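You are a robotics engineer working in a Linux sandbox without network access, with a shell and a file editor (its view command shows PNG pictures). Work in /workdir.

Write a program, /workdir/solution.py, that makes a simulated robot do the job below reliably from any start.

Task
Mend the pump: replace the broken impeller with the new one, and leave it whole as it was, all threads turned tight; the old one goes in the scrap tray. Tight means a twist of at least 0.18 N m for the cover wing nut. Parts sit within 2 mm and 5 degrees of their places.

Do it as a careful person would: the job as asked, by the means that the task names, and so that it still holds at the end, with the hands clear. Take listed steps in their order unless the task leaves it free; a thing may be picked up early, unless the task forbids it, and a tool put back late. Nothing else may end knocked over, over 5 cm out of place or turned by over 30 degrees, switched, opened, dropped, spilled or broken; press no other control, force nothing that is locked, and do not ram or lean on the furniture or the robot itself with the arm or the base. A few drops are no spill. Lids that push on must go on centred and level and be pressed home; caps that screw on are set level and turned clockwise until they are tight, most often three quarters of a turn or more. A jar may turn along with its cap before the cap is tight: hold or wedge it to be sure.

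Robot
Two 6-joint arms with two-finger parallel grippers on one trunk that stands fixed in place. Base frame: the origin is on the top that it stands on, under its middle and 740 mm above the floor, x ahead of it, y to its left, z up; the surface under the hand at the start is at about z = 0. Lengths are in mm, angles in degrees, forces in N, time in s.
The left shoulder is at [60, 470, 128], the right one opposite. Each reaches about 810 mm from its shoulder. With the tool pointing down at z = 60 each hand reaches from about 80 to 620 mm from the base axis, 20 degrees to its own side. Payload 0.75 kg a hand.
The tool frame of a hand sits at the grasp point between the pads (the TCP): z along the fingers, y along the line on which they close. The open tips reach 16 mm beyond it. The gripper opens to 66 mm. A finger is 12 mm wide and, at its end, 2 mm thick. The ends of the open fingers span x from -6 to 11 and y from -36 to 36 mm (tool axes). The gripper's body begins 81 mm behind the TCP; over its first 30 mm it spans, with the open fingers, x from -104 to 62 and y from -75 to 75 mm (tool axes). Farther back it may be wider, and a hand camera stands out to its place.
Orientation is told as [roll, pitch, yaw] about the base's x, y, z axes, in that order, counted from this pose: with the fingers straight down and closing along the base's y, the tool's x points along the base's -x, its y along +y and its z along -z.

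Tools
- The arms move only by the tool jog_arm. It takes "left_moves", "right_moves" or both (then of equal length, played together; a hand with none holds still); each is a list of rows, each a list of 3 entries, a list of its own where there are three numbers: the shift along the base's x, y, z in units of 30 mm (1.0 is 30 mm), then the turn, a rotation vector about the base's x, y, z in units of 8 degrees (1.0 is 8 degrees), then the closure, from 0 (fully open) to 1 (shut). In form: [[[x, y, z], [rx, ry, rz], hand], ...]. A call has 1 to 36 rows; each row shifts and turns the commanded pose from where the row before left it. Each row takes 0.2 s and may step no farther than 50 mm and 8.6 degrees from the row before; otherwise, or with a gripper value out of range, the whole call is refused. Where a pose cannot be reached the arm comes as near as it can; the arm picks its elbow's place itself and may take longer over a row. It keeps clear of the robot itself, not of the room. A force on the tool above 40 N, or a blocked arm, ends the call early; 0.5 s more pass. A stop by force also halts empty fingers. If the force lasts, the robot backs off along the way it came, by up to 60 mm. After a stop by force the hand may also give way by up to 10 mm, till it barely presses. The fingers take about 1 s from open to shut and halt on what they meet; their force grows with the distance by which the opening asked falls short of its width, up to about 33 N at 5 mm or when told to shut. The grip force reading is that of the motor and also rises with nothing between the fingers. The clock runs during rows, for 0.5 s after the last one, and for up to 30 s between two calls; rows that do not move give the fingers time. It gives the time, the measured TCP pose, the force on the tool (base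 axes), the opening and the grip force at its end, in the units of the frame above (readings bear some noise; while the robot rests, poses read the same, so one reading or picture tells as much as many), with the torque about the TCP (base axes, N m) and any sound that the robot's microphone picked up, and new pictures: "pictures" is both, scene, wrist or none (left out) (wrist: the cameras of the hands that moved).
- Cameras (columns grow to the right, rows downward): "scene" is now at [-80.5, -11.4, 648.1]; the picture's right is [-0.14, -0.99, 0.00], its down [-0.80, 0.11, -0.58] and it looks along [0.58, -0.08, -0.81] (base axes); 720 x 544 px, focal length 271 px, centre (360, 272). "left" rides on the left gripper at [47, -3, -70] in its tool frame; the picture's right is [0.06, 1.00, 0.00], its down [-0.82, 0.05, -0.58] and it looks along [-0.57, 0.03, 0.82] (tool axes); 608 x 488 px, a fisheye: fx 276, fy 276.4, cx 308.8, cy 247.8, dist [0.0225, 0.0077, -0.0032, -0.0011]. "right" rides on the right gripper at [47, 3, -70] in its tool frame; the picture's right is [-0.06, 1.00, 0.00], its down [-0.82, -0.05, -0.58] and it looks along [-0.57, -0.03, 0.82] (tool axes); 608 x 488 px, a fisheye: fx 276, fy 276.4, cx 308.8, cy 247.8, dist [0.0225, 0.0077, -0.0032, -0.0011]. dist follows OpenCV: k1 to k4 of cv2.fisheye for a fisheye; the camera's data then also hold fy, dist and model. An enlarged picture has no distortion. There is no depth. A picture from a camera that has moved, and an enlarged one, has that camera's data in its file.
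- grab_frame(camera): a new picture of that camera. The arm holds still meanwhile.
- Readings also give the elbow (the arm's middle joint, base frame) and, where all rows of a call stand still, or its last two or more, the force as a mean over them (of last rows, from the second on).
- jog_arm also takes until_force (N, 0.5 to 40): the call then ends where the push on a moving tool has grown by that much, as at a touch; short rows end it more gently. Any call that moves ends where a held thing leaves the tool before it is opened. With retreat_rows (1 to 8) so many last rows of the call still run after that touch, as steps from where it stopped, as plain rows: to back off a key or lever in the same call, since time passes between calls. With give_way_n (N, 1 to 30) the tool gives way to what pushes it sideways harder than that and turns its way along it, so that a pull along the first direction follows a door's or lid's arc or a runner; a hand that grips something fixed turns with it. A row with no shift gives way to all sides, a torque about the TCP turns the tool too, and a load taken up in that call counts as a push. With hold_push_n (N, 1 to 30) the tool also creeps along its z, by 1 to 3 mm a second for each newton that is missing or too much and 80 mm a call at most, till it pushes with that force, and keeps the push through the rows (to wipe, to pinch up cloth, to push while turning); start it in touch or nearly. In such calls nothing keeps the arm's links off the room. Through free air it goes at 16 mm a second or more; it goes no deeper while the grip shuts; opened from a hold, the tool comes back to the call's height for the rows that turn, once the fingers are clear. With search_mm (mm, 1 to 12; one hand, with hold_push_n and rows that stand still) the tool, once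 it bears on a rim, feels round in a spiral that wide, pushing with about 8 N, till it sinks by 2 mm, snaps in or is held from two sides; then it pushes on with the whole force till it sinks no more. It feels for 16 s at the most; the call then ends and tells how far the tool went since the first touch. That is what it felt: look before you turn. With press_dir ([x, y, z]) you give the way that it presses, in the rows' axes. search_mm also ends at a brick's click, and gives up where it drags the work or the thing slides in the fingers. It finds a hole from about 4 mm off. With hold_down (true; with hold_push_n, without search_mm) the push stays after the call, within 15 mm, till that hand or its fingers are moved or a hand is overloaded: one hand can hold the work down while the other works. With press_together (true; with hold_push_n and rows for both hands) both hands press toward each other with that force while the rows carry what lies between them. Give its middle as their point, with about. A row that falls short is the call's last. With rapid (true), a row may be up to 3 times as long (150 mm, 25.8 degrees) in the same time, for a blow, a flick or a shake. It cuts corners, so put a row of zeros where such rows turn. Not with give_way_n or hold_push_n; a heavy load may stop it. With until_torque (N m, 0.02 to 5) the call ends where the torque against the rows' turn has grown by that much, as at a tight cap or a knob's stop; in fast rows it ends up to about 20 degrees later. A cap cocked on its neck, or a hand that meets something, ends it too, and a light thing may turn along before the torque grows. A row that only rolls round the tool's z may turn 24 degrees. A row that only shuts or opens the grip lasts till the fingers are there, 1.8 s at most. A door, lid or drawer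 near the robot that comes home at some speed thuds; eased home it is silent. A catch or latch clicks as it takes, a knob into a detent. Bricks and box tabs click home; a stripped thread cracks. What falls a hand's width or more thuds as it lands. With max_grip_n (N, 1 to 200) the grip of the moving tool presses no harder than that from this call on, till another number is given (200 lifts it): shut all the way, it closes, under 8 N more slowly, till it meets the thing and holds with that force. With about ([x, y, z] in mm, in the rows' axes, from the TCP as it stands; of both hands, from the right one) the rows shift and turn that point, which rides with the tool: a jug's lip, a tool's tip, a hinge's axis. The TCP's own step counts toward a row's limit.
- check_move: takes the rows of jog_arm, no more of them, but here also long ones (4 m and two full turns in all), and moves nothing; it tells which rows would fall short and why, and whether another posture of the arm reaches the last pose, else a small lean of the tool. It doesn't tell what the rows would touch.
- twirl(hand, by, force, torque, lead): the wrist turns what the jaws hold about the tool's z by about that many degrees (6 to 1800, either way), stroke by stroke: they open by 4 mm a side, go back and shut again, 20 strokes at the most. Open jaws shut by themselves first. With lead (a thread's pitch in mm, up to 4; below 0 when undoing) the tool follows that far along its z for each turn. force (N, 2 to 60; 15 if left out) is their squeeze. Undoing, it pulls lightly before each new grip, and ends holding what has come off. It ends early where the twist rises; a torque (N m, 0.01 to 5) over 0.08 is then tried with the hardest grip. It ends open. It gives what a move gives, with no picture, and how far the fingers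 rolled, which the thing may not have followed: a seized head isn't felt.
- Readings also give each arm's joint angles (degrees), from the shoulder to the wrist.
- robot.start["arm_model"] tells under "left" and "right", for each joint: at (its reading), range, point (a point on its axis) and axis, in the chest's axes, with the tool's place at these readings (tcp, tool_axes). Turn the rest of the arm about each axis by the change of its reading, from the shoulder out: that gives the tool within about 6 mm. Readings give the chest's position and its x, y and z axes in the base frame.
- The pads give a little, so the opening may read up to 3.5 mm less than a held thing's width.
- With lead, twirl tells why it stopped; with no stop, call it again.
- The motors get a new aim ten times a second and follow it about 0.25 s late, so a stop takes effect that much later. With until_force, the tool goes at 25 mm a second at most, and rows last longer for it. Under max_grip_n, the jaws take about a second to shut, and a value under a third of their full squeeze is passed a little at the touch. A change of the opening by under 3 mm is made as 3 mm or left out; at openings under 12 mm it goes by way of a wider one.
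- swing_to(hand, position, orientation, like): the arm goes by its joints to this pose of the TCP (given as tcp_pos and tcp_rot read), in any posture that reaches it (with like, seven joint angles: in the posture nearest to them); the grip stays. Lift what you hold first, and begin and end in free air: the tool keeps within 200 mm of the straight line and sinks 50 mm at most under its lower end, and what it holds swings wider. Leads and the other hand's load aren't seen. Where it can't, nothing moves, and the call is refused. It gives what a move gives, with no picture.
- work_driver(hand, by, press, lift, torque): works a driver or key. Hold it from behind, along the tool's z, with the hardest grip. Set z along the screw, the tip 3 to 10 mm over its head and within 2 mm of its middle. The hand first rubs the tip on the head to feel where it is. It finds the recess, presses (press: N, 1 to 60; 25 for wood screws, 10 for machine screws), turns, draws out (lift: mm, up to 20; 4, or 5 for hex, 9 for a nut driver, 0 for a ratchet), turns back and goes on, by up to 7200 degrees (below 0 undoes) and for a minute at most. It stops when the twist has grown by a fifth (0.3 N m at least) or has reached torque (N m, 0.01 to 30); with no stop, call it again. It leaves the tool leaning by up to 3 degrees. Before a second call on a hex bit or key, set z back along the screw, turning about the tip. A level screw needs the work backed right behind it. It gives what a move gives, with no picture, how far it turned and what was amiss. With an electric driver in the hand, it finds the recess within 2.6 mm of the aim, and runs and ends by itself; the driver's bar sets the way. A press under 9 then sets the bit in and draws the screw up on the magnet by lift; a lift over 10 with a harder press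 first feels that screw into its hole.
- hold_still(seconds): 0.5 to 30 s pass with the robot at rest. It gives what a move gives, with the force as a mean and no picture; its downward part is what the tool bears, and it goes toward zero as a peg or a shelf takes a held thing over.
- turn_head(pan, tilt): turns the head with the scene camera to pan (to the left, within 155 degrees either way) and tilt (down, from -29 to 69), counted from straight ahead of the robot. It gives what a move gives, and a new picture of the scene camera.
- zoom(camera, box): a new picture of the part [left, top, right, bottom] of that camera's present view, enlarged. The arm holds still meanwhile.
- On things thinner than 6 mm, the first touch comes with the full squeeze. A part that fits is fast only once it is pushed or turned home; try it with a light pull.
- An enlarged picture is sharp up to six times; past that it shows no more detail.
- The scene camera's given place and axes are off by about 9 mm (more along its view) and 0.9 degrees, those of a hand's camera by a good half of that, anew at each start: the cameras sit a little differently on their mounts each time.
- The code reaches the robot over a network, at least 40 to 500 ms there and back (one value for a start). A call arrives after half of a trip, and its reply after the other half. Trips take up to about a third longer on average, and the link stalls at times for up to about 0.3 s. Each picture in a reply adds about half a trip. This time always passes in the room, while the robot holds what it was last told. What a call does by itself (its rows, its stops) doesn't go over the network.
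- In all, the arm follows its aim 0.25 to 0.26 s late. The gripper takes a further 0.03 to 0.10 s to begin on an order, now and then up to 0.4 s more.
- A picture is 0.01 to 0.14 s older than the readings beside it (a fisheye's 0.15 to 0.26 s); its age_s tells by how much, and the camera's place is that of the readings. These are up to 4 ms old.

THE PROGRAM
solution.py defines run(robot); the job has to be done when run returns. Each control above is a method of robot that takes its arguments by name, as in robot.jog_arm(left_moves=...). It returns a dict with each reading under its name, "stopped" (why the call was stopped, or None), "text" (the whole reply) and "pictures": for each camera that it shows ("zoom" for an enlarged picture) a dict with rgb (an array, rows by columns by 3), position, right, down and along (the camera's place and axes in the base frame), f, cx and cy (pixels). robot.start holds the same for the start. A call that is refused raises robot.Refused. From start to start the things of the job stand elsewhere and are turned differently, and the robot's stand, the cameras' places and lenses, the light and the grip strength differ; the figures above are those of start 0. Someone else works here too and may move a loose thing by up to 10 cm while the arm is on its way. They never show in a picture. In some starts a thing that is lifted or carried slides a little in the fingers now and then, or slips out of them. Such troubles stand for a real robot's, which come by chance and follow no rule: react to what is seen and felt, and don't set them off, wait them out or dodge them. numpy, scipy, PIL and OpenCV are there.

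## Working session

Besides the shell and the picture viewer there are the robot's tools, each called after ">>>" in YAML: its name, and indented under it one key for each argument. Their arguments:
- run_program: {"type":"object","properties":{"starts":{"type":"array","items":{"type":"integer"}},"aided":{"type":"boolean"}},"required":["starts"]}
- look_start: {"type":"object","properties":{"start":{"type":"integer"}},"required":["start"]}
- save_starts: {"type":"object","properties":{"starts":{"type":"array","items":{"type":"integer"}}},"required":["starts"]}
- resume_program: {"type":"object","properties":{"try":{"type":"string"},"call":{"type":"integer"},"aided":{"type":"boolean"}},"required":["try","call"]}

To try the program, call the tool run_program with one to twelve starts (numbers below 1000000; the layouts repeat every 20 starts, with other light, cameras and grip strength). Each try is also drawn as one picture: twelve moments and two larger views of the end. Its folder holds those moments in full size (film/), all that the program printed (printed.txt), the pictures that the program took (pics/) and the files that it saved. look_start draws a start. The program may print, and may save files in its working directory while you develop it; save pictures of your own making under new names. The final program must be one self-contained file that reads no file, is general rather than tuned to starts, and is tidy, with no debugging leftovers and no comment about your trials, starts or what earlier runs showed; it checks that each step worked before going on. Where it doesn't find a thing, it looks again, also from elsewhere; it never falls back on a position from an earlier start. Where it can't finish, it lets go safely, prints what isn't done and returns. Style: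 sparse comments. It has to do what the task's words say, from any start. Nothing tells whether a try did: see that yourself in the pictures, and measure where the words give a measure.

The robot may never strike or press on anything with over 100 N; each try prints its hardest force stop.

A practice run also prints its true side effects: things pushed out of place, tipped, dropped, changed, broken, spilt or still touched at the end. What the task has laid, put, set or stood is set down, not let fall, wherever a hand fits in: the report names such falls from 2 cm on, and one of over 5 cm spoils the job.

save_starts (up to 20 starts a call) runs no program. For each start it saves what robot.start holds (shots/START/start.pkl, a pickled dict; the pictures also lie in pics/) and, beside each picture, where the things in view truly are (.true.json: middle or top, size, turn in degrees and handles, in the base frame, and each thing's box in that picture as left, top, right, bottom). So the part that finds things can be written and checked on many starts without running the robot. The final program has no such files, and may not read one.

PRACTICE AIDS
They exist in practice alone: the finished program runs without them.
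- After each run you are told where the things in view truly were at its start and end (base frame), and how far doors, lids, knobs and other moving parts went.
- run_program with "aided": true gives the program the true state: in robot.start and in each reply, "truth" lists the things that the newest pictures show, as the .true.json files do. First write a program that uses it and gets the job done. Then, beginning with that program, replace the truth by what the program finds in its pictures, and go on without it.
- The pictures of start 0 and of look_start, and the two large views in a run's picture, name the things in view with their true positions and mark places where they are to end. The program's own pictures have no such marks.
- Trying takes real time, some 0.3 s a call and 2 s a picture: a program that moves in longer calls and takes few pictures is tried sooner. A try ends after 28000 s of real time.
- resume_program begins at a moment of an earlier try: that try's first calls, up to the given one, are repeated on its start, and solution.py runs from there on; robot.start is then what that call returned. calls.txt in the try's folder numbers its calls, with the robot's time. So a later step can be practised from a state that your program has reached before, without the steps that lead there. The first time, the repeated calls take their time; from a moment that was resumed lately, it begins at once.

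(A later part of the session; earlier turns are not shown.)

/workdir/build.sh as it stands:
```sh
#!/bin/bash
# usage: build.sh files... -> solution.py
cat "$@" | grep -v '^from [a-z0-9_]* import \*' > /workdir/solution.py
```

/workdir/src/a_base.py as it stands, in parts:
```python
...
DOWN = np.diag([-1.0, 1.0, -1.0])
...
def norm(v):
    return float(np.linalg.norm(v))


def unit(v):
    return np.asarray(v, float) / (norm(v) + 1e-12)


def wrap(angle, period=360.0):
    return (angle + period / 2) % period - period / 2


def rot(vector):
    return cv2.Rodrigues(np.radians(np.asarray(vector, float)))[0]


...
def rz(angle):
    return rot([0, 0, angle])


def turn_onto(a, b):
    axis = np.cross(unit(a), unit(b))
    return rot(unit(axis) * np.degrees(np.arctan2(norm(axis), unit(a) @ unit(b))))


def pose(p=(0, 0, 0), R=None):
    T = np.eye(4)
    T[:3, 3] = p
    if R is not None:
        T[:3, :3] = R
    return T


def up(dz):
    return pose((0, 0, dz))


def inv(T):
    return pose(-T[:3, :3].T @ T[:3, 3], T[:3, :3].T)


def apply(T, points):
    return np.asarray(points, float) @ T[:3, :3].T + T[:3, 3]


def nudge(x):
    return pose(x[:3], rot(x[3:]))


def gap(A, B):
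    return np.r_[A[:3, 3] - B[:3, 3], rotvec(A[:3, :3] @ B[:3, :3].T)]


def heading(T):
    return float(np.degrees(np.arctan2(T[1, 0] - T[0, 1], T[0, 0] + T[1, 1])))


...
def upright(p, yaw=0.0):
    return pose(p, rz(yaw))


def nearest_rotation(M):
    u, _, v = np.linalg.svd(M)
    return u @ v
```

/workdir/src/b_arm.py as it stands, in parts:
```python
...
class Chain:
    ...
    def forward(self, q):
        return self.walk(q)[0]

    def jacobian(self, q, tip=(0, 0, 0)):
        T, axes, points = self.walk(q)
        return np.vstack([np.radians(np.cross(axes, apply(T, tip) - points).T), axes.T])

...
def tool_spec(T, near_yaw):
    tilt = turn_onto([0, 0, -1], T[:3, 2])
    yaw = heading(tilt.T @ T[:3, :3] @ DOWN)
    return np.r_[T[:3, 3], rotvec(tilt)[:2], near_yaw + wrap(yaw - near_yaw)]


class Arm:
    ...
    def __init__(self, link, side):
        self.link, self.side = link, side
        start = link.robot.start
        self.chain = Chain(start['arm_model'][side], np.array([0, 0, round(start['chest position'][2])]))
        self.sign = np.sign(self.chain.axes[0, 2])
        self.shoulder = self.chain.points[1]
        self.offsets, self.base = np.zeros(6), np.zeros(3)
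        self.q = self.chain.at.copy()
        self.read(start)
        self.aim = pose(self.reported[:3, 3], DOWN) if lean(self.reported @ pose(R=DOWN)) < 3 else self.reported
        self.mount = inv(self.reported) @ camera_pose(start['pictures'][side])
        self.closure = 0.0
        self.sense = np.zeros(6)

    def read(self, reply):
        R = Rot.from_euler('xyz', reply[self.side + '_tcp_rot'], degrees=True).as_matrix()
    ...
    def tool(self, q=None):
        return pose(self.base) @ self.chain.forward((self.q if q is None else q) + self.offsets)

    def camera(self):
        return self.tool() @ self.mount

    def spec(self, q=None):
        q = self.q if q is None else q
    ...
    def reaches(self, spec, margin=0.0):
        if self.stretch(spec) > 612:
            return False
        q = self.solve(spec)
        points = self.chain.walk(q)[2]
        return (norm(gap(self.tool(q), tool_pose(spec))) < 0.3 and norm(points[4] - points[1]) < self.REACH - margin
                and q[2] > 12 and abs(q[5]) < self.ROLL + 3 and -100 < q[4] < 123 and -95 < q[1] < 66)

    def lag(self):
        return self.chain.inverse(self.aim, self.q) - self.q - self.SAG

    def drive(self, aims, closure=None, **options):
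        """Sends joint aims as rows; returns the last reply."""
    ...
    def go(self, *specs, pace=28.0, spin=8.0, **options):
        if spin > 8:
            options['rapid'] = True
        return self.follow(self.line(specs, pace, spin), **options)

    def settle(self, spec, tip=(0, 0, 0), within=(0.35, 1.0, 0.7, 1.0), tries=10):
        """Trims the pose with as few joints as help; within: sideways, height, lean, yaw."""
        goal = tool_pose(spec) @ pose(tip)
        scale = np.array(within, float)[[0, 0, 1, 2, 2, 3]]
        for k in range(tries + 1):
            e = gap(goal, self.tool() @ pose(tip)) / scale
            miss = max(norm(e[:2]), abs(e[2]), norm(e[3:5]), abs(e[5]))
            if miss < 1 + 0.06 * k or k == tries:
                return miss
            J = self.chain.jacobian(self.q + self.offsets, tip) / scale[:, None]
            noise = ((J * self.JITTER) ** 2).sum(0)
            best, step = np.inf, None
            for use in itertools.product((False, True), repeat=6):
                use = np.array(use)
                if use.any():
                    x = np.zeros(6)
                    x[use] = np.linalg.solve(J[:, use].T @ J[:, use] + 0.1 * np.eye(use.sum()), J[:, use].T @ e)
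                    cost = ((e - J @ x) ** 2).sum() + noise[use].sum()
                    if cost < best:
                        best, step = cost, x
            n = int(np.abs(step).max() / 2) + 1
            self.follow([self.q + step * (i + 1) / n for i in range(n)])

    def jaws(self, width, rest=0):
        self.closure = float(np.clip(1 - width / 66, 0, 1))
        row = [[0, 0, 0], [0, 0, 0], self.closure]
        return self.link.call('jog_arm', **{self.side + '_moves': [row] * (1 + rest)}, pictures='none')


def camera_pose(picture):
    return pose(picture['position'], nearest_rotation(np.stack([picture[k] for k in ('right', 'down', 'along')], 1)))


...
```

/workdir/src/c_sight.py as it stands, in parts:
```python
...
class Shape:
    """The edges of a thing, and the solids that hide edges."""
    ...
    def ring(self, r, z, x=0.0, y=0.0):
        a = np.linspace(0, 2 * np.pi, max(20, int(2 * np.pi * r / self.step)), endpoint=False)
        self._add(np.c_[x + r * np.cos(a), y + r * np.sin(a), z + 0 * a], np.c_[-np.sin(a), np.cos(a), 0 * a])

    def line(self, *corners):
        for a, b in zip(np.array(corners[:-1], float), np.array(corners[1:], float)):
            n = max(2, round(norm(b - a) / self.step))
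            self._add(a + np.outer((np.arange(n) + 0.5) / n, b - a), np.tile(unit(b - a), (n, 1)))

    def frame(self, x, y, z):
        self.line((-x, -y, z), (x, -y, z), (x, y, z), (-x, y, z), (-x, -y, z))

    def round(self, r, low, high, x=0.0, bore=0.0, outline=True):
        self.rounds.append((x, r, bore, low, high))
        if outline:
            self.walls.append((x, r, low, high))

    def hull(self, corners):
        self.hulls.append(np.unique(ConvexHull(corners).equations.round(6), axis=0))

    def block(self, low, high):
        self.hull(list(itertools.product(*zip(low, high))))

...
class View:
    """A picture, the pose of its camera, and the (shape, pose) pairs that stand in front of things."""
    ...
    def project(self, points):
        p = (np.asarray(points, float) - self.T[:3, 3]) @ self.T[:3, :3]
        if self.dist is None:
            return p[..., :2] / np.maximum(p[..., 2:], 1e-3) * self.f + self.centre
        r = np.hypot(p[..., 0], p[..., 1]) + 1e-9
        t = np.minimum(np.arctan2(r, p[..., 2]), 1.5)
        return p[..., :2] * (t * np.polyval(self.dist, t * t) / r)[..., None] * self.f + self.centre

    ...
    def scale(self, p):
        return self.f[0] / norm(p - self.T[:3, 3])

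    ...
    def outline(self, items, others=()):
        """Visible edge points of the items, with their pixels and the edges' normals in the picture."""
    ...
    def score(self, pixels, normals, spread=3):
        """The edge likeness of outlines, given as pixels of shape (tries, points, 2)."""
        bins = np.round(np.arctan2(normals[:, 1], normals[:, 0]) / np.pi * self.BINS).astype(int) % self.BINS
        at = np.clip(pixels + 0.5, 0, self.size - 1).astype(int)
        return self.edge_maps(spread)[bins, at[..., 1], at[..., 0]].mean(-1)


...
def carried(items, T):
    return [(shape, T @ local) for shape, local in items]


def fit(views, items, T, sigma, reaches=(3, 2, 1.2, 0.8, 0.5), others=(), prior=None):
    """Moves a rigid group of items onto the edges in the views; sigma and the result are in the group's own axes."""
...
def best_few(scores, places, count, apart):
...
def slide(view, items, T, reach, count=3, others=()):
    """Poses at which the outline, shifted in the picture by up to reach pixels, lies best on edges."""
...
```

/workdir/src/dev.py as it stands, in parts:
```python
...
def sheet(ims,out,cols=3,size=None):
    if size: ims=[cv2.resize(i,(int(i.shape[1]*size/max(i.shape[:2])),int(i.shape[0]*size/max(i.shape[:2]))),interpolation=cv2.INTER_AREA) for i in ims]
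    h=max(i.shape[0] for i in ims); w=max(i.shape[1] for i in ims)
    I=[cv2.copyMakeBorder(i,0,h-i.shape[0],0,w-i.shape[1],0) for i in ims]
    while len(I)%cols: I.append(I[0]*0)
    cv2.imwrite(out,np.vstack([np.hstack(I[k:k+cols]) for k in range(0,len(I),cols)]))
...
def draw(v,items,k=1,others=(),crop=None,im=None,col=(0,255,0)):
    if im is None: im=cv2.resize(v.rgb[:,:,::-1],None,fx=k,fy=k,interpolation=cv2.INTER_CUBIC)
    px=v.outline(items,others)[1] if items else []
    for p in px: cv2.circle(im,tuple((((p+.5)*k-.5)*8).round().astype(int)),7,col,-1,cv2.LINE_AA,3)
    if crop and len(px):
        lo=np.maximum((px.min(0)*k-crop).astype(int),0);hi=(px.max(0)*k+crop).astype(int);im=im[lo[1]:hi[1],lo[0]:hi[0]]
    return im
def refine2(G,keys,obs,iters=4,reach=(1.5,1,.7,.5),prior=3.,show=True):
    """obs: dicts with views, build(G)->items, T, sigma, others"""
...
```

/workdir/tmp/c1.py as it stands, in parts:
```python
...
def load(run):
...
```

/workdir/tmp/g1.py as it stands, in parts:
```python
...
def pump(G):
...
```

View /workdir/tmp/a.jpg

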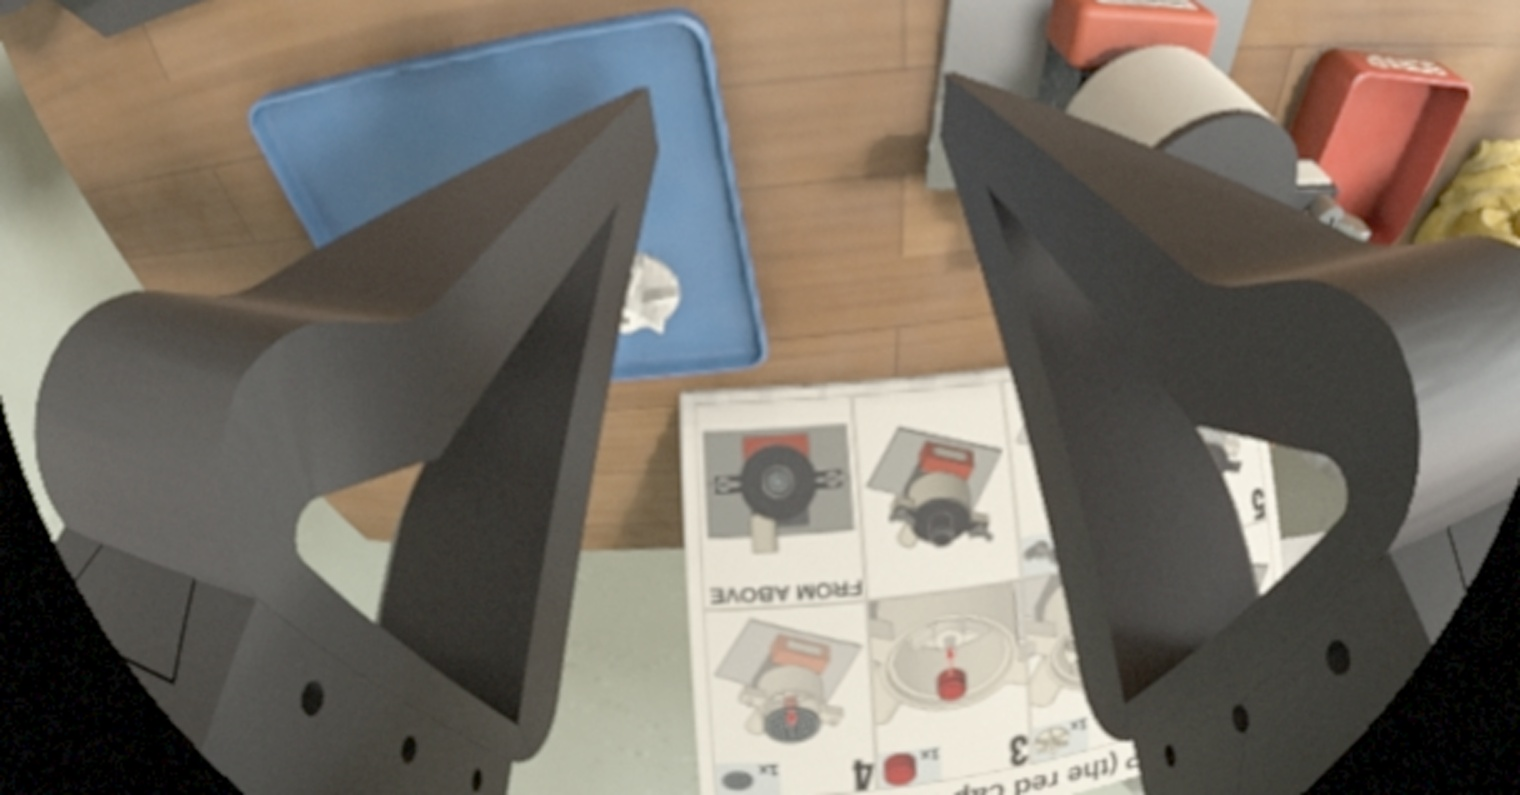

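```bash
cd /workdir && cat > tmp/c4.py <<'E'
import sys;sys.path[:0]=['src','tmp']
from c1 import *
D=pickle.load(open('tmp/fing.pkl','rb'))
F=[d for d in D if d[0]=='008_start3' and d[1]=='right' and d[2]=='fing'];d=F[1];v=View(d[4],d[5]);o=v.T[:3,3];print(o)
def hit(px,dy=0):
    r=v.ray((np.array(px)+.5)/2.5-.5+[0,170]);y=np.sign(r[1])*(20+dy);return o+r*(y-o[1])/r[1]
for px in ((648,88),(658,152),(422,318),(545,740),(615,207),(518,722),(438,458),(300,328),(948,73),(942,135),(1205,283),(1098,718),(988,187),(1125,702),(1198,425)): print(px,hit(px),hit(px,1))
for px in ((245,293),(140,293),(38,430)): print([hit(px,k) for k in (8,12,16)])
E
python3 tmp/c4.py
```

```text
[ 47.77  -0.42 -68.28]
(648, 88) [  8.31 -20.    15.02] [  6.29 -21.    19.28]
(658, 152) [ -1.53 -20.    14.49] [ -4.05 -21.    18.72]
(422, 318) [ 25.22 -20.   -45.45] [ 24.07 -21.   -44.28]
(545, 740) [ -4.78 -20.   -59.58] [ -7.46 -21.   -59.13]
(615, 207) [  6.42 -20.    -9.74] [  4.31 -21.    -6.75]
(518, 722) [  0.77 -20.   -59.51] [ -1.63 -21.   -59.06]
(438, 458) [ 19.09 -20.   -49.92] [ 17.63 -21.   -48.99]
(300, 328) [ 31.69 -20.   -52.72] [ 30.86 -21.   -51.92]
(948, 73) [ 9.25 20.   12.98] [ 7.36 21.   16.96]
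(942, 135) [-0.68 20.   13.85] [-3.05 21.   17.87]
(1205, 283) [ 25.45  20.   -45.86] [ 24.36  21.   -44.76]
(1098, 718) [ -6.31  20.   -59.23] [ -8.96  21.   -58.79]
(988, 187) [ 5.96 20.   -8.75] [ 3.92 21.   -5.84]
(1125, 702) [ -0.64  20.   -59.48] [ -3.01  21.   -59.05]
(1198, 425) [ 19.2   20.   -50.12] [ 17.81  21.   -49.23]
[array([ 29.48, -28.  , -48.35]), array([ 26.83, -32.  , -45.46]), array([ 24.18, -36.  , -42.57])]
[array([ 34.02, -28.  , -53.5 ]), array([ 32.02, -32.  , -51.35]), array([ 30.03, -36.  , -49.21])]
[array([ 33.99, -28.  , -61.15]), array([ 31.99, -32.  , -60.11]), array([ 30.  , -36.  , -59.08])]
```

```bash
cd /workdir && cat > tmp/c5.py <<'E'
import sys;sys.path[:0]=['src','tmp']
from c1 import *
D=pickle.load(open('tmp/fing.pkl','rb'))
G=dict(xa=8,ya=0,xb=-2,z=16,xo=8,yo=1,xc=25,yc=10,xd=-7,yd=1,xe=24,ye=1)
def build(G,w):
    g=type('G',(),G);s=Shape(2.0)
    for k in (1,-1):
        P=lambda x,y,z:(x,k*(w/2+y),z)
        s.line(P(g.xo,g.yo,g.z-1),P(g.xc,g.yc,-42))
        s.line(P(g.xa,g.ya,g.z),P(g.xb,g.ya,g.z))
        s.line(P(g.xb,g.ya,g.z),P(g.xd,g.yd,-50))
        s.line(P(g.xa,g.ya,g.z-6),P(g.xe,g.ye,-42))
    return [(s,pose())]
obs=[]
for run in ('008_start3','008_start8'):
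  for sd in ('left','right'):
    L=[d for d in D if d[:2]==(run,sd) and d[3]>10 and d[2]!='cal']
    for d in L:
        M=d[5].copy()
        if d[2]=='fz':
            ref=[e for e in L if e[2]=='fing' and e[3]==d[3]] or [e for e in L if e[2]=='fing' and abs(e[3]-d[3])<1]
            print(gap(camera_pose(d[4]),camera_pose(ref[0][4]))) if 0 else 0
        obs.append(dict(views=[View(d[4],M)],build=lambda G,w=d[3]:build(G,w),T=pose(),sigma=[.4,.4,.4,.05,.3,.4],tag=d[:4]))
G=refine2(G,list(G),obs,8,(3,2,1.5,1,.7,.5))
for o in obs: print(o['tag'],round(o['q'],2),gap(o['T'],pose()))
sheet([draw(o['views'][0],carried(o['build'](G),o['T']))[100:] for o in obs[:3]+obs[-3:]],'tmp/a.jpg',3)
E
python3 tmp/c5.py
```

```text
0.881 xa=10.11(0.11) ya=-0.04(0.03) xb=-1.53(0.12) z=15.45(0.16) xo=9.24(0.14) yo=0.37(0.22) xc=20.41(0.17) yc=25.40(0.35) xd=-24.94(0.18) yd=6.51(0.05) xe=19.62(0.14) ye=5.78(0.10)
('008_start3', 'left', 'fing', 66.0) 0.84 [-0.    0.21  0.72  0.03  0.08 -0.27]
('008_start3', 'left', 'fz', 66.0) 0.98 [-0.11  0.21  0.76 -0.01  0.13 -0.33]
('008_start3', 'left', 'fing', 40.0) 0.76 [ 0.03  0.23  0.92  0.02  0.05 -0.24]
('008_start3', 'left', 'fz', 40.0) 0.73 [-0.07  0.23  1.15 -0.    0.08 -0.35]
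('008_start3', 'left', 'fing', 17.9) 0.79 [ 0.43  0.2   0.42 -0.    0.01 -0.46]
('008_start3', 'left', 'fz', 17.9) 0.93 [ 0.22  0.22  0.92 -0.01  0.01 -0.52]
('008_start3', 'right', 'fing', 66.0) 0.91 [-0.08 -0.06 -0.52 -0.03 -0.04  0.33]
('008_start3', 'right', 'fz', 66.0) 0.96 [-0.18 -0.01 -0.24 -0.01 -0.1   0.33]
('008_start3', 'right', 'fing', 40.0) 0.95 [ 0.01 -0.05 -0.48 -0.02 -0.07  0.38]
('008_start3', 'right', 'fz', 40.0) 0.97 [-0.18  0.    0.   -0.01  0.12  0.43]
('008_start3', 'right', 'fing', 17.9) 0.86 [ 0.29 -0.04 -0.7   0.02 -0.07  0.5 ]
('008_start3', 'right', 'fz', 17.9) 0.93 [ 0.03  0.03 -0.06  0.02 -0.03  0.6 ]
('008_start8', 'left', 'fing', 66.1) 0.88 [-0.29  0.1  -0.09  0.05  0.01  0.  ]
('008_start8', 'left', 'fz', 66.1) 0.96 [-0.36  0.09  0.01  0.01 -0.04 -0.01]
('008_start8', 'left', 'fing', 40.0) 0.86 [-0.2   0.07 -0.17  0.03 -0.02 -0.04]
('008_start8', 'left', 'fz', 40.0) 0.93 [-0.3   0.09  0.06  0.02  0.04 -0.08]
('008_start8', 'left', 'fing', 17.9) 0.8 [ 0.08  0.04 -0.46  0.02  0.07 -0.12]
('008_start8', 'left', 'fz', 17.9) 0.81 [-0.1   0.1  -0.01  0.02  0.08 -0.11]
('008_start8', 'right', 'fing', 66.1) 0.86 [ 0.01  0.03 -0.47 -0.01  0.03 -0.71]
('008_start8', 'right', 'fz', 66.1) 0.93 [-0.13  0.1  -0.37  0.    0.02 -0.51]
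('008_start8', 'right', 'fing', 40.0) 0.83 [ 0.11  0.03 -0.42 -0.02 -0.05 -0.77]
('008_start8', 'right', 'fz', 40.0) 0.93 [ 0.    0.07 -0.16 -0.   -0.06 -0.75]
('008_start8', 'right', 'fing', 17.9) 0.81 [ 0.32  0.08 -0.58  0.03 -0.08 -0.61]
('008_start8', 'right', 'fz', 17.9) 0.95 [ 0.08  0.17 -0.07  0.06 -0.02 -0.31]
```

View /workdir/tmp/a.jpg

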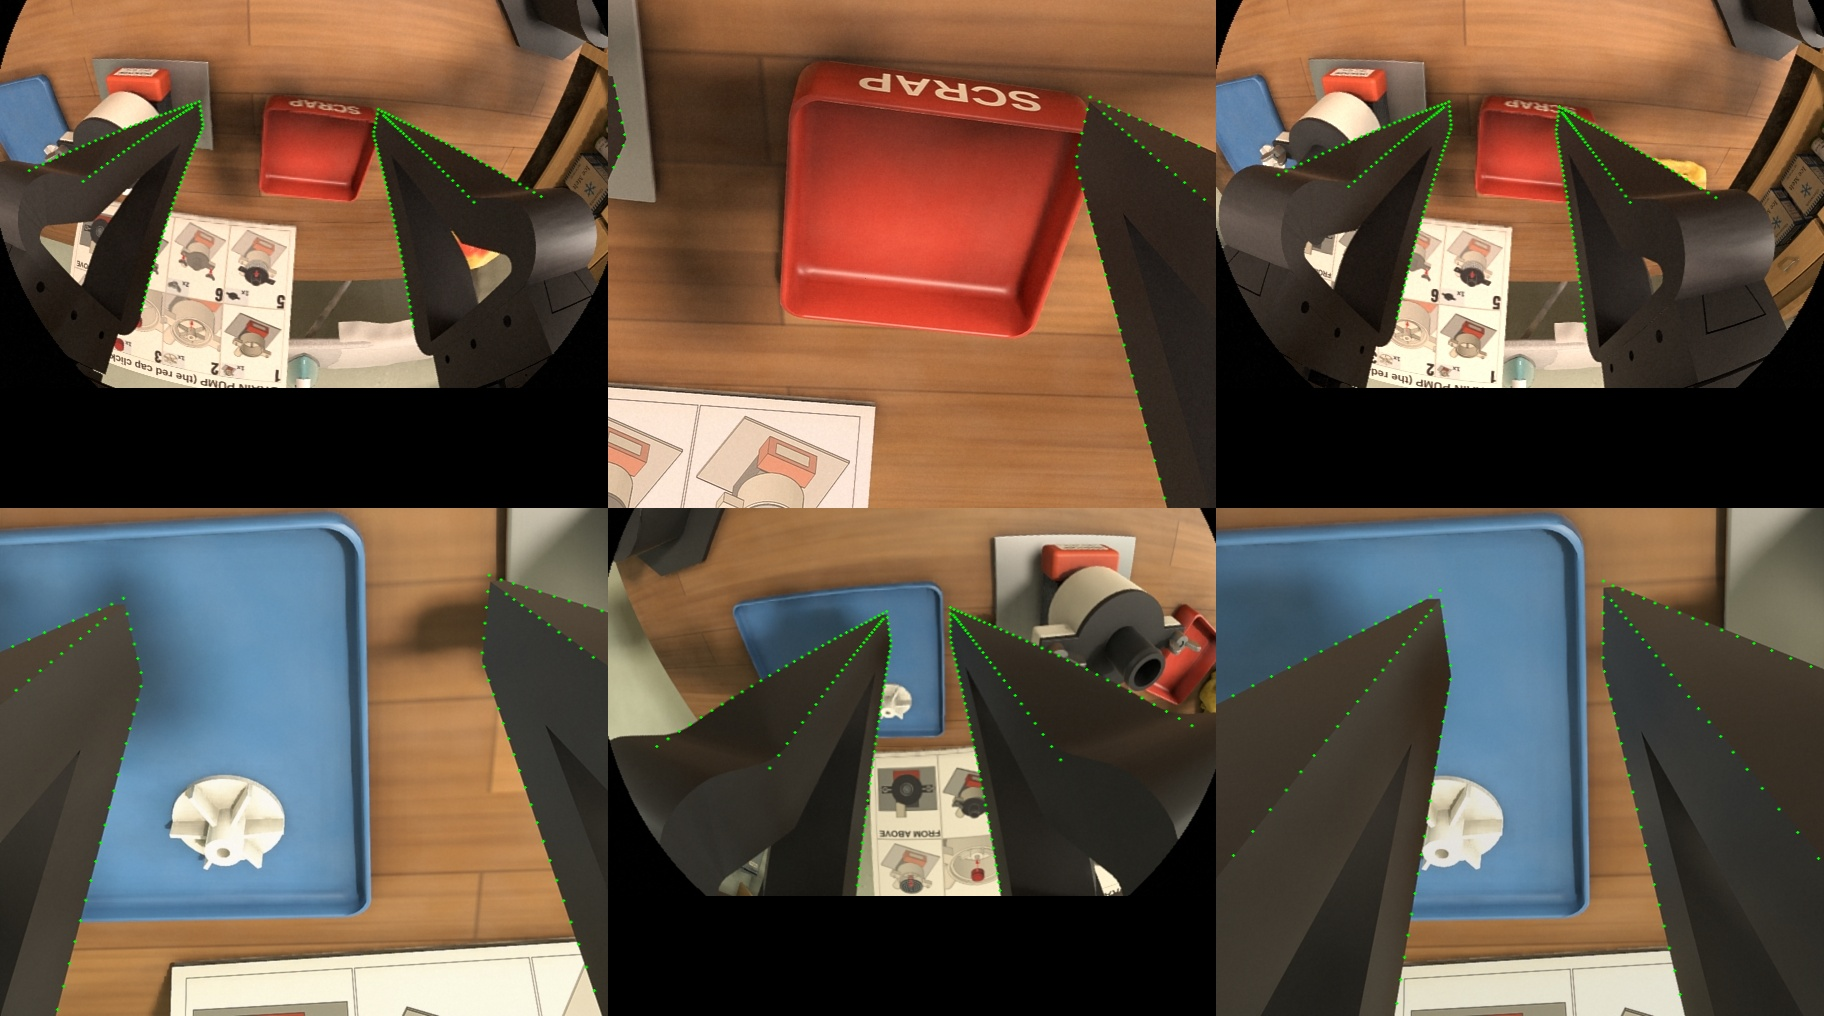

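```bash
cd /workdir && python3 - <<'E'
s=open('src/b_arm.py').read()
a=s.index('    def lag(self):');b=s.index('    def line(self')
s=s[:a]+'''    def drive(self, aims, closures=None, **options):
        """Sends joint aims as rows; returns the last reply."""
        limit = 24.0 if options.get('rapid') else 8.2
        rows, poses, last = [], [], self.aim
        for q, self.closure in zip(aims, closures or [self.closure] * len(aims)):
            T = self.chain.forward(q + self.bias)
            d = gap(T, last)
            n = int(max(norm(d[:3]) / 45, norm(d[3:]) / limit)) + 1
            rows += [[(d[:3] / 30 / n).tolist(), (d[3:] / 8 / n).tolist(), float(self.closure)]] * n
            poses += [T] * n
            last = T
        for k in range(0, len(rows), 36):
            reply = self.link.call('jog_arm', **{self.side + '_moves': rows[k:k + 36]}, pictures='none', **options)
            self.aim = poses[k:k + 36][-1]
            if reply['stopped']:
                self.forget()
                break
        return reply

    def forget(self):
        """After a stop the robot's command lies somewhere near where the arm stands."""
        self.aim, self.held = self.chain.forward(self.q + self.bias), self.q.copy()
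        self.doubt = np.full(6, 1.0)

    def follow(self, path, learn=True, load=0.0, rest=1, **options):
        """Plays joint waypoints; a joint that has nowhere to go keeps its aim."""
        path = np.array(path)
        steps = np.diff(np.vstack([self.q, path]), axis=0)
        sense = np.zeros_like(steps)
        for k in range(len(path)):
            ahead = steps[k:k + 3].sum(0)
            sense[k] = np.where(np.abs(ahead) > 0.02, np.sign(ahead), sense[k - 1] if k else 0)
        moved = sense[-1] != 0
        aims = np.where(sense != 0, path + sense * self.FRICTION, self.held) + load
        reply = self.drive(list(aims) + [aims[-1]] * rest, **options)
        if reply['stopped']:
            return reply
        self.doubt += 2e-4 * np.abs(steps).sum() ** 2 / (1 + np.abs(steps).sum() / 40) + 1e-3
        self.held = np.where(moved, path[-1], self.held)
        if learn:
            gain = moved * self.doubt / (self.doubt + self.JITTER ** 2)
            shift = gain * np.clip(path[-1] - self.q, -3, 3)
            self.bias, self.held, self.doubt = self.bias + shift, self.held - shift, self.doubt * (1 - gain)
        return reply

'''+s[b:]
s=s.replace("        self.sense = np.zeros(6)\n\n    def read","        self.bias, self.held, self.doubt = self.SAG.copy(), self.q.copy(), np.full(6, 0.2)\n\n    def read")
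s=s.replace("        self.mount = inv(self.reported) @ camera_pose(start['pictures'][side])\n","")
a=s.index('def camera_pose')
s=s[:a].rstrip()+'\n'
s=s.replace('''    def camera(self):
        return self.tool() @ self.mount

''','')
s=s.replace("def settle(self, spec, tip=(0, 0, 0), within=(0.35, 1.0, 0.7, 1.0), tries=10):","def settle(self, spec, tip=(0, 0, 0), within=(0.4, 1.0, 0.7, 1.0), tries=10):")
s=s.replace("                return miss\n","                self.trims = k\n                return miss\n")
open('src/b_arm.py','w').write(s)
E
cat > src/d_parts.py <<'E'
from c_sight import *


def finger_edges(width):
    s = Shape(2.0)
    for side in (1, -1):
        for chain in ([(9.24, 0.37, 14.45), (20.41, 25.4, -42)], [(10.1, 0, 9.45), (19.62, 5.78, -42)],
                      [(10.11, 0, 15.45), (-1.53, 0, 15.45), (-24.94, 6.51, -50)]):
            s.line(*[(x, side * (width / 2 + y), z) for x, y, z in chain])
    return s


def finger_solids(width):
    tip, waist, root = (-1.5, 10.1, 0, 1.2, 15.5), (-22, 20.4, 5.7, 25.4, -42), (-28, 31, 6.5, 33, -50)
    s = Shape(1)
    for side in (1, -1):
        for cuts in ((tip, waist), (waist, root, root[:4] + (-85,))):
            s.hull([(x, side * (width / 2 + y), cut[4]) for cut in cuts for x in cut[:2] for y in cut[2:4]])
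    return s


def body_shape():
    s = Shape(3)
    s.frame(80, 60, 5.8)
    s.ring(43.1, 55)
    s.round(43.1, 55, 105)
    s.block((-70, -10, 95), (70, 10, 105))
    s.block((-35, -52, 0), (35, 45, 45))
    s.block((8, 0, 62), (36, 78, 92))
    return s


def cover_shape():
    s = Shape(2.5)
    s.ring(43, 4)
    s.ring(16, 39.8)
    s.ring(11.75, 39.8)
    s.round(43, 0, 4, outline=False)
    s.round(16, 4, 39.8, bore=11.75, outline=False)
    for k in (1, -1):
        s.line((k * 42, 10, 4), (k * 70, 10, 4), (k * 70, -10, 4), (k * 42, -10, 4))
    s.block((-70, -10, 0), (70, 10, 4))
    return s


def nut_shape():
    s = Shape(2)
    s.ring(8, 9)
    s.round(8, 0, 9, outline=False)
    s.block((6, -2, 4), (18, 2, 20))
    s.block((-18, -2, 4), (-6, 2, 20))
    return s


PUMP = [(body_shape(), pose()), (cover_shape(), up(105)), (nut_shape(), pose((60, 0, 109.5))), (nut_shape(), pose((-60, 0, 109.5)))]
E
cat > src/e_hand.py <<'E'
from b_arm import *
from d_parts import *


def camera_pose(picture):
    return pose(picture['position'], nearest_rotation(np.stack([picture[k] for k in ('right', 'down', 'along')], 1)))


def whitener(found, floor, about):
    """Weights for a fitted pose's error, with a least uncertainty that holds about the given point."""
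    lever = np.eye(6)
    lever[:3, 3:] = np.radians(np.cross(about, np.eye(3)).T)
    spread = 4 * np.linalg.inv(found.information + 1e-4 * np.eye(6)) + lever @ np.diag(floor) ** 2 @ lever.T
    return np.linalg.cholesky(np.linalg.inv(spread)).T


class Hand(Arm):
    """An arm with its camera, calibrated on the fingers and on the pump."""

    def __init__(self, link, side):
        super().__init__(link, side)
        self.mount = self.given_mount = inv(self.reported) @ camera_pose(link.robot.start['pictures'][side])
        self.sightings, self.finger_sighting = [], None

    def view(self, picture):
        return View(picture, self.tool() @ self.mount, [(finger_solids(self.width), self.tool())])

    def look(self):
        return self.view(self.link.call('grab_frame', camera=self.side)['pictures'][self.side])

    def peer(self, p, radius):
        """An enlarged view round a point."""
        view = self.view(self.link.robot.start['pictures'][self.side])
        box = zoom_box(view, p, radius)
        return self.view(self.link.call('zoom', camera=self.side, box=box)['pictures']['zoom'])

    def find_fingers(self, pictures):
        views = [View(picture, self.mount) for picture in pictures]
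        items = [(finger_edges(self.width), pose())]
        starts = [pose()]
        if self.finger_sighting is None:
            points, _, normals = views[0].outline(items)
            shifts = np.array(list(itertools.product(np.arange(-22, 23, 2.0), repeat=3)))
            scores = sum(view.score(view.project(points + shifts[:, None]), normals, 5) for view in views)
            starts = [pose(shifts[k]) for k in best_few(scores, shifts, 4, 5)]
        found = max((fit(views, items, T, [9, 9, 9, 0.7, 0.7, 0.7]) for T in starts), key=lambda f: f.quality)
        if found.quality > 0.6:
            self.finger_sighting = (inv(self.mount) @ found.T, whitener(found, [0.15, 0.1, 0.3, 0.1, 0.15, 0.4], [4, 0, 10]))
            self.mount = inv(found.T) @ self.mount
        return found

    def adjust(self, pump):
        """Fits the joints' zero points, the arm's foot and the camera's mount to all sightings."""
        def unpack(x):
            return x[:6], x[6:9], self.given_mount @ nudge(x[9:])

        def errors(x):
            offsets, base, mount = unpack(x)
            out = [x / ([3] * 6 + [15, 15, 2] + [7] * 3 + [0.6] * 3)]
            if self.finger_sighting:
                out.append(self.finger_sighting[1] @ gap(inv(mount @ self.finger_sighting[0]), np.eye(4)))
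            for q, seen, weight in self.sightings:
                out.append(weight @ gap(inv(pose(base) @ self.chain.forward(q + offsets) @ mount @ seen) @ pump, np.eye(4)))
            return np.concatenate(out)

        solved = least_squares(errors, np.zeros(15), loss='soft_l1', f_scale=2)
        self.offsets, self.base, self.mount = unpack(solved.x)
        return float(np.sqrt(np.mean(solved.fun[15:] ** 2)))

    def calibrate(self, items, pump):
        middle, pictures = apply(pump, [0, 0, 110]), []
        bearing = self.bearing(middle)
        for yaw, out, aside, height in ((0, 0, 0, 105), (-65, 0, 14, 95), (-130, -6, -8, 95), (-40, -16, 0, 130),
                                        (20, 12, 0, 85), (65, 0, -14, 95), (130, -6, 8, 95), (90, -8, 14, 100)):
            axis = rz(bearing) @ rot([aside, out, 0]) @ [0, 0, 1]
            for back in np.arange(0, 0.5, 0.04):
                d = unit(axis - back * rz(bearing)[:, 0])
                spec = tool_spec(pose(middle + height * d, turn_onto([0, 0, 1], d) @ rz(bearing + yaw) @ DOWN), bearing + yaw)
                if self.reaches(spec, 12):
                    break
            self.go(spec, spin=18, rest=2)
            pictures.append(self.link.call('grab_frame', camera=self.side)['pictures'][self.side])
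            if self.finger_sighting is None or len(pictures) == 8:
                self.find_fingers(pictures)
            view = self.view(pictures[-1])
            starts = slide(view, items, pump, 36 if self.sightings else 76, 2 if self.sightings else 5)
            found = max((fit([view], items, T, [30, 30, 30, 6, 6, 6], (6, 4, 3, 2, 1.2, 0.8, 0.5)) for T in starts + [pump]),
                        key=lambda f: f.quality)
            if found.quality > 0.62:
                self.sightings.append((self.q, inv(view.T) @ found.T, whitener(found, [0.25] * 3 + [0.1] * 3, [0, 0, 100])))
            misfit = self.adjust(pump)
            note(self.side, 'cal', round(found.quality, 2), gap(found.T @ up(100), pump @ up(100)), round(misfit, 2))
        note(self.side, self.offsets, self.base, gap(inv(self.given_mount) @ self.mount, np.eye(4)))
        return len(self.sightings) >= 5 and misfit < 2.5


def zoom_box(view, p, radius):
    half = np.clip(radius * view.scale(p), view.size[0] / 12, view.size[1] / 2 - 1)
    half = np.array([half * (view.size[0] / view.size[1] if view.dist is None else 1), half])
    middle = np.clip(view.project(p), half, view.size - half - 1)
    return [int(v) for v in (*(middle - half), *(middle + half))]


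class Link:
    def __init__(self, robot):
        self.robot = robot
        self.hands = {side: Hand(self, side) for side in ('left', 'right')}

    def call(self, name, **arguments):
        reply = getattr(self.robot, name)(**arguments)
        for side, hand in self.hands.items():
            if side + '_tcp_pos' in reply:
                hand.read(reply)
        return reply
E
cat > src/x_dev.py <<'E'
import pickle, os, time
np.set_printoptions(suppress=True, linewidth=200, precision=2)
DEV = dict(n=0, t=0.0, views=[], truth=None)


def note(*a):
    with open('log.txt', 'a') as f:
        print('[%d %.0f]' % (DEV['n'], DEV['t']), *a, file=f)


class Spy:
    def __init__(self, robot, start=None):
        self._robot, self.start = robot, start or robot.start

    def __getstate__(self):
        return {'start': self.start}

    def __getattr__(self, name):
        if name.startswith('_'):
            raise AttributeError(name)
        thing = getattr(self._robot, name)
        if name == 'Refused':
            return thing

        def call(**k):
            DEV['n'] += 1
            r = thing(**k)
            DEV['t'] = r.get('t', DEV['t'])
            DEV['last'] = r
            if r.get('truth'):
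                DEV['truth'] = r['truth']
            if r.get('stopped'):
                note('STOPPED', name, r['stopped'])
            for key in r:
                if 'sound' in key and r[key]:
                    note('SOUND', r[key])
            return r
        return call


def keep(tag, view, **extra):
    os.makedirs('views', exist_ok=True)
    d = dict(view.__dict__)
    d.pop('image'), d.pop('_maps')
    d['blinds'] = [(s.__dict__, T) for s, T in d['blinds']]
    pickle.dump((d, extra, DEV['truth']), open('views/%04d_%s.pkl' % (DEV['n'], tag), 'wb'))
    return view


class _P(pickle.Pickler):
    def persistent_id(self, o):
        if isinstance(o, type) and globals().get(o.__name__) is o and o.__module__ == Spy.__module__:
            return o.__name__


class _U(pickle.Unpickler):
    def persistent_load(self, name):
        return globals()[name]


def checkpoint(tag, state):
    _P(open('ck_%s.pkl' % tag, 'wb'), 2).dump((DEV['n'], state))
    note('CHECKPOINT', tag)


def restore(path):
    DEV['n'], state = _U(open(path, 'rb')).load()
    return state
E
cat >> src/dev.py <<'E'
def loadview(path):
    import c_sight as S
    d,extra,truth=pickle.load(open(path,'rb'));v=S.View.__new__(S.View);v.__dict__.update(d);v._maps={}
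    v.image=cv2.GaussianBlur(np.sqrt(v.rgb.astype(np.float32)+8)*16,(0,0),.8);B=[]
    for sd,T in v.blinds:
        s=S.Shape.__new__(S.Shape);s.__dict__.update(sd);B.append((s,T))
    v.blinds=B;v.extra=extra;v.truth=truth;v.name=os.path.basename(path)[:-4];return v
def views(run,pat='*'):
    return [loadview(p) for p in sorted(glob.glob('/workdir/runs/%s*/views/*_%s.pkl'%(run,pat)))]
def label(im,t):
    im=np.ascontiguousarray(im);cv2.putText(im,t,(3,14),0,.5,(0,0,0),3);cv2.putText(im,t,(3,14),0,.5,(255,255,255),1);return im
def show(vs,out='tmp/a.jpg',cols=4,size=450,gamma=.8):
    sheet([label(cv2.resize((255*(v.rgb[:,:,::-1]/255.)**gamma).astype(np.uint8),None,fx=size/max(v.size),fy=size/max(v.size),interpolation=cv2.INTER_AREA),v.name) for v in vs],out,cols)
E
cat > tmp/e8.py <<'E'
def run(robot):
    L=Link(Spy(robot));s=robot.start
    T={t['name']:t for t in s['truth'] if 'centre' in t};W=upright(np.array(T['pump cover']['centre'])*[1,1,0],T['pump cover']['yaw'])
    L.hands['left'].go([260,330,220,0,0,0])
    for side in ('right','left'):
        a=L.hands[side];print(a.calibrate(PUMP,W))
        if side=='right': a.go([260,-330,220,0,0,0],spin=18)
    checkpoint('cal',(L,W))
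    p=max((apply(W,[k*60,0,0]) for k in (1,-1)),key=lambda p:p[1]);b=a.bearing(p)
    y0=b-90+wrap(heading(W)-(b-90),180)
    for yaw,ln in ((y0+90,(0,0)),(y0+135,(10,0)),(y0+45,(0,-10)),(y0,(0,0))):
        a.go([p[0],p[1],165,*ln,yaw],spin=18,rest=2);keep('nut',a.peer(p+[0,0,120],30),W=W)
    a.jaws(42);v=keep('pump',a.look(),W=W);f=fit([v],PUMP,W,[2,2,2,.4,.4,.5]);note(f.quality,gap(f.T@up(110),W@up(110)));W1=f.T
    p=apply(W1@inv(W),p+[0,0,110]);c=p-rz(y0)@[-1,0,0]
    a.go([c[0],c[1],p[2]+38,0,0,y0]);note(a.settle([c[0],c[1],p[2]+38,0,0,y0]),a.trims)
    g=np.array([c[0],c[1],p[2]+17,0,0,y0]);a.go(g,pace=8);note(a.spec()-g);note(a.settle(g),a.trims,a.spec()-g)
    keep('open',a.peer(p+[0,0,10],30),W=W1,tool=a.tool())
    checkpoint('nut',(L,W,W1,g))
    for k in range(8):
        r=a.jaws(0,1);note('shut',a.width,r['left_grasp_force'],a.spec()-g,a.force,a.moment)
        keep('held',a.peer(p+[0,0,10],30),W=W1,tool=a.tool())
        q=a.held.copy();dq=np.array([0,0,0,0,0,-a.sign*180.])
        for j in range(3 if k==0 else 1):
            n=3 if k==0 else 1
            r=a.drive([q+dq*(j+(i+1)/(9//n))/n for i in range(9//n)]+[q+dq*(j+1)/n],rapid=True);note('turned',a.spec()-g,a.force,a.moment)
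        z=a.spec()[2];J=a.chain.jacobian(a.q);pull=J[:3].T@[0,0,9.]/1000*57.3/a.STIFFNESS
        a.drive([q+dq+pull*f for f in (.5,1,1,1)]);note('pull',a.spec()-g,a.force,a.moment)
        if a.spec()[2]-z>5: note('free');break
        a.drive([q+dq]*2);a.jaws(42,1);note('opened',a.spec()-g)
        a.drive([q+dq*(1-(i+1)/9) for i in range(9)]+[q],rapid=True);note('back',a.spec()-g)
    keep('end',a.peer(p+[0,0,10],30),W=W1,tool=a.tool())
    print(open('log.txt').read())
E
cat > b.sh <<'E'
#!/bin/bash
cd /workdir; ./build.sh src/a_base.py src/b_arm.py src/c_sight.py src/d_parts.py src/e_hand.py src/x_dev.py "$@"; python3 -c "import solution"
E
chmod +x b.sh; ./b.sh tmp/e8.py
```

```text
(no output)
```

>>> run_program:
  starts: [3]
  aided: true

```text
start 3: the program ran to its end; ended at 162 s after 110 calls; force stops 0; side effects: none; picture: runs/011_start3/film.png
truly, at the start (base frame, mm): drain pump middle [276.0, -11.0, 59.0], turned -95.0 degrees; new impeller middle [369.0, -256.0, 16.0], turned -89.0 degrees; lint screen middle [267.0, -10.0, 112.0], turned -95.0 degrees; pump cover middle [267.0, -10.0, 125.0], turned -95.0 degrees; cover wing nut middle [272.0, 49.0, 120.0], turned -95.0 degrees; cover wing nut middle [262.0, -70.0, 120.0], turned -95.0 degrees; scrap tray top [324.0, 196.0, 4.0], turned -95.0 degrees; scrap tray middle [324.0, 196.0, 18.0], turned -95.0 degrees; drain pump leaflet middle [576.0, -41.0, 133.0], turned -94.0 degrees; blue parts tray middle [325.0, -307.0, 8.0], turned -89.0 degrees; yellow t-shirt middle [436.0, 437.0, 34.0], its own corners (two of the hem, then the upper outer ends) [[437.0, 368.0, 2.0], [437.0, 424.0, 1.0], [530.0, 465.0, 1.0], [355.0, 378.0, 5.0]], the middle of its top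 edge [442.0, 528.0, 2.0], 21% lying open
truly, at the end (base frame, mm): drain pump middle [276.0, -11.0, 59.0], turned -95.0 degrees; new impeller middle [369.0, -256.0, 16.0], turned -89.0 degrees; pump cover middle [267.0, -10.0, 125.0], turned -95.0 degrees; cover wing nut middle [272.0, 50.0, 124.0], turned -118.0 degrees; cover wing nut middle [262.0, -70.0, 120.0], turned -95.0 degrees; scrap tray top [324.0, 196.0, 4.0], turned -95.0 degrees; scrap tray middle [324.0, 196.0, 18.0], turned -95.0 degrees; blue parts tray middle [325.0, -307.0, 8.0], turned -89.0 degrees; drain pump leaflet middle [576.0, -41.0, 133.0], turned -94.0 degrees; yellow t-shirt middle [436.0, 437.0, 34.0], its own corners (two of the hem, then the upper outer ends) [[437.0, 368.0, 2.0], [437.0, 424.0, 1.0], [530.0, 465.0, 1.0], [355.0, 378.0, 5.0]], the middle of its top edge [442.0, 528.0, 2.0], 21% lying open
 back [-0.86 -0.44 -1.3  -0.22 -0.26  0.17]
[68 94] shut 14.3 33.1 [-0.51  0.34 -1.13  0.   -0.3  -0.23] [ 0.31 -1.46 -0.53] [ 0.17 -0.02 -0.01]
[70 98] turned [ -0.49   2.78  -0.74   0.76  -0.89 179.5 ] [-4.4  8.8 -2.7] [-0.18 -0.09 -0.05]
[71 99] pull [ -1.18   0.68   2.19   0.4   -0.93 179.9 ] [  0.24  -1.25 -13.16] [ 0.21  0.24 -0.01]
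[73 102] opened [ -0.95   2.09   0.7    0.87  -1.06 179.9 ]
[74 105] back [-0.62  0.6   0.27 -0.05 -0.21 -0.  ]
[75 107] shut 14.3 33.3 [-1.01  0.4   0.36 -0.14 -0.07 -0.02] [ 0.17 -2.31  0.47] [0.28 0.09 0.02]
[77 109] turned [ -0.79   3.54   0.96   0.98  -0.59 179.61] [-3.   6.4  1.3] [ 0.14  0.22 -0.05]
[78 111] pull [ -0.68   2.57   2.09   0.74  -0.66 179.94] [ -1.56   2.42 -12.68] [ 0.32  0.18 -0.03]
[80 114] opened [ -0.25   2.81   1.81   0.88  -0.85 179.92]
[81 117] back [-0.23  0.65  0.39 -0.1  -0.38 -0.12]
[82 118] shut 14.3 32.7 [-0.45  0.22  0.39 -0.25 -0.3  -0.1 ] [ 0.73 -2.32  0.4 ] [0.26 0.11 0.02]
[84 121] turned [ -0.49   3.19   0.98   0.79  -0.78 179.53] [-4.2 10.3  0.2] [-0.01  0.02 -0.04]
[85 123] pull [ -0.31   1.07   3.38   0.36  -0.9  179.92] [-0.34 -0.07 -9.82] [ 0.32  0.23 -0.02]
[87 126] opened [  0.12   2.3    2.29   0.7   -1.08 179.89]
[88 129] back [-1.44  0.54  0.01 -0.16 -0.28 -0.21]
[89 130] shut 14.3 32.9 [-0.4   1.19  0.04 -0.06 -0.47 -0.2 ] [-0.46 -0.17 -0.04] [-0.08 -0.07  0.02]
[91 133] turned [ -0.09   2.71   0.85   0.63  -0.96 179.51] [-3.9  7.8 -1. ] [-0.06 -0.04 -0.05]
[92 134] pull [ -0.61   0.36   3.66   0.24  -0.92 180.  ] [ -1.54   0.97 -13.6 ] [0.13 0.09 0.02]
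[94 137] opened [ -0.09   1.61   2.38   0.52  -1.04 179.99]
[95 140] back [-0.44  0.15  1.59 -0.3  -0.37 -0.11]
[96 141] shut 14.3 33.2 [-0.4   0.44  1.62 -0.19 -0.44 -0.23] [ 2.   -4.    1.22] [0.12 0.17 0.01]
[98 144] turned [ -0.17   3.98   1.85   0.95  -0.79 179.51] [-5.9 11.8 -0.1] [-0.02 -0.01 -0.03]
[99 145] pull [  0.04   3.27   2.8    0.77  -0.86 179.91] [-2.19  4.77 -7.3 ] [ 0.32  0.24 -0.03]
[101 148] opened [  0.96   3.04   1.99   0.57  -0.98 179.93]
[102 150] back [-0.81  0.19  2.1  -0.37 -0.47  0.16]
[103 152] shut 13.5 33.2 [ 0.17  1.26  1.99 -0.19 -0.39 -0.21] [ 1.13 -1.79  2.05] [0.27 0.08 0.  ]
[105 155] turned [  0.12   2.09   2.37   0.29  -0.9  179.72] [-2.   4.1 -0.1] [-0.12  0.02 -0.06]
[106 156] pull [ -0.19  -0.6    5.72  -0.13  -0.88 179.71] [ -2.85   4.11 -14.59] [-0.08 -0.03  0.01]
[108 159] opened [ -0.07   0.88   3.35   0.48  -0.86 179.82]
[109 162] back [ 0.19 -0.97  1.57 -0.41 -0.53 -0.23]
```

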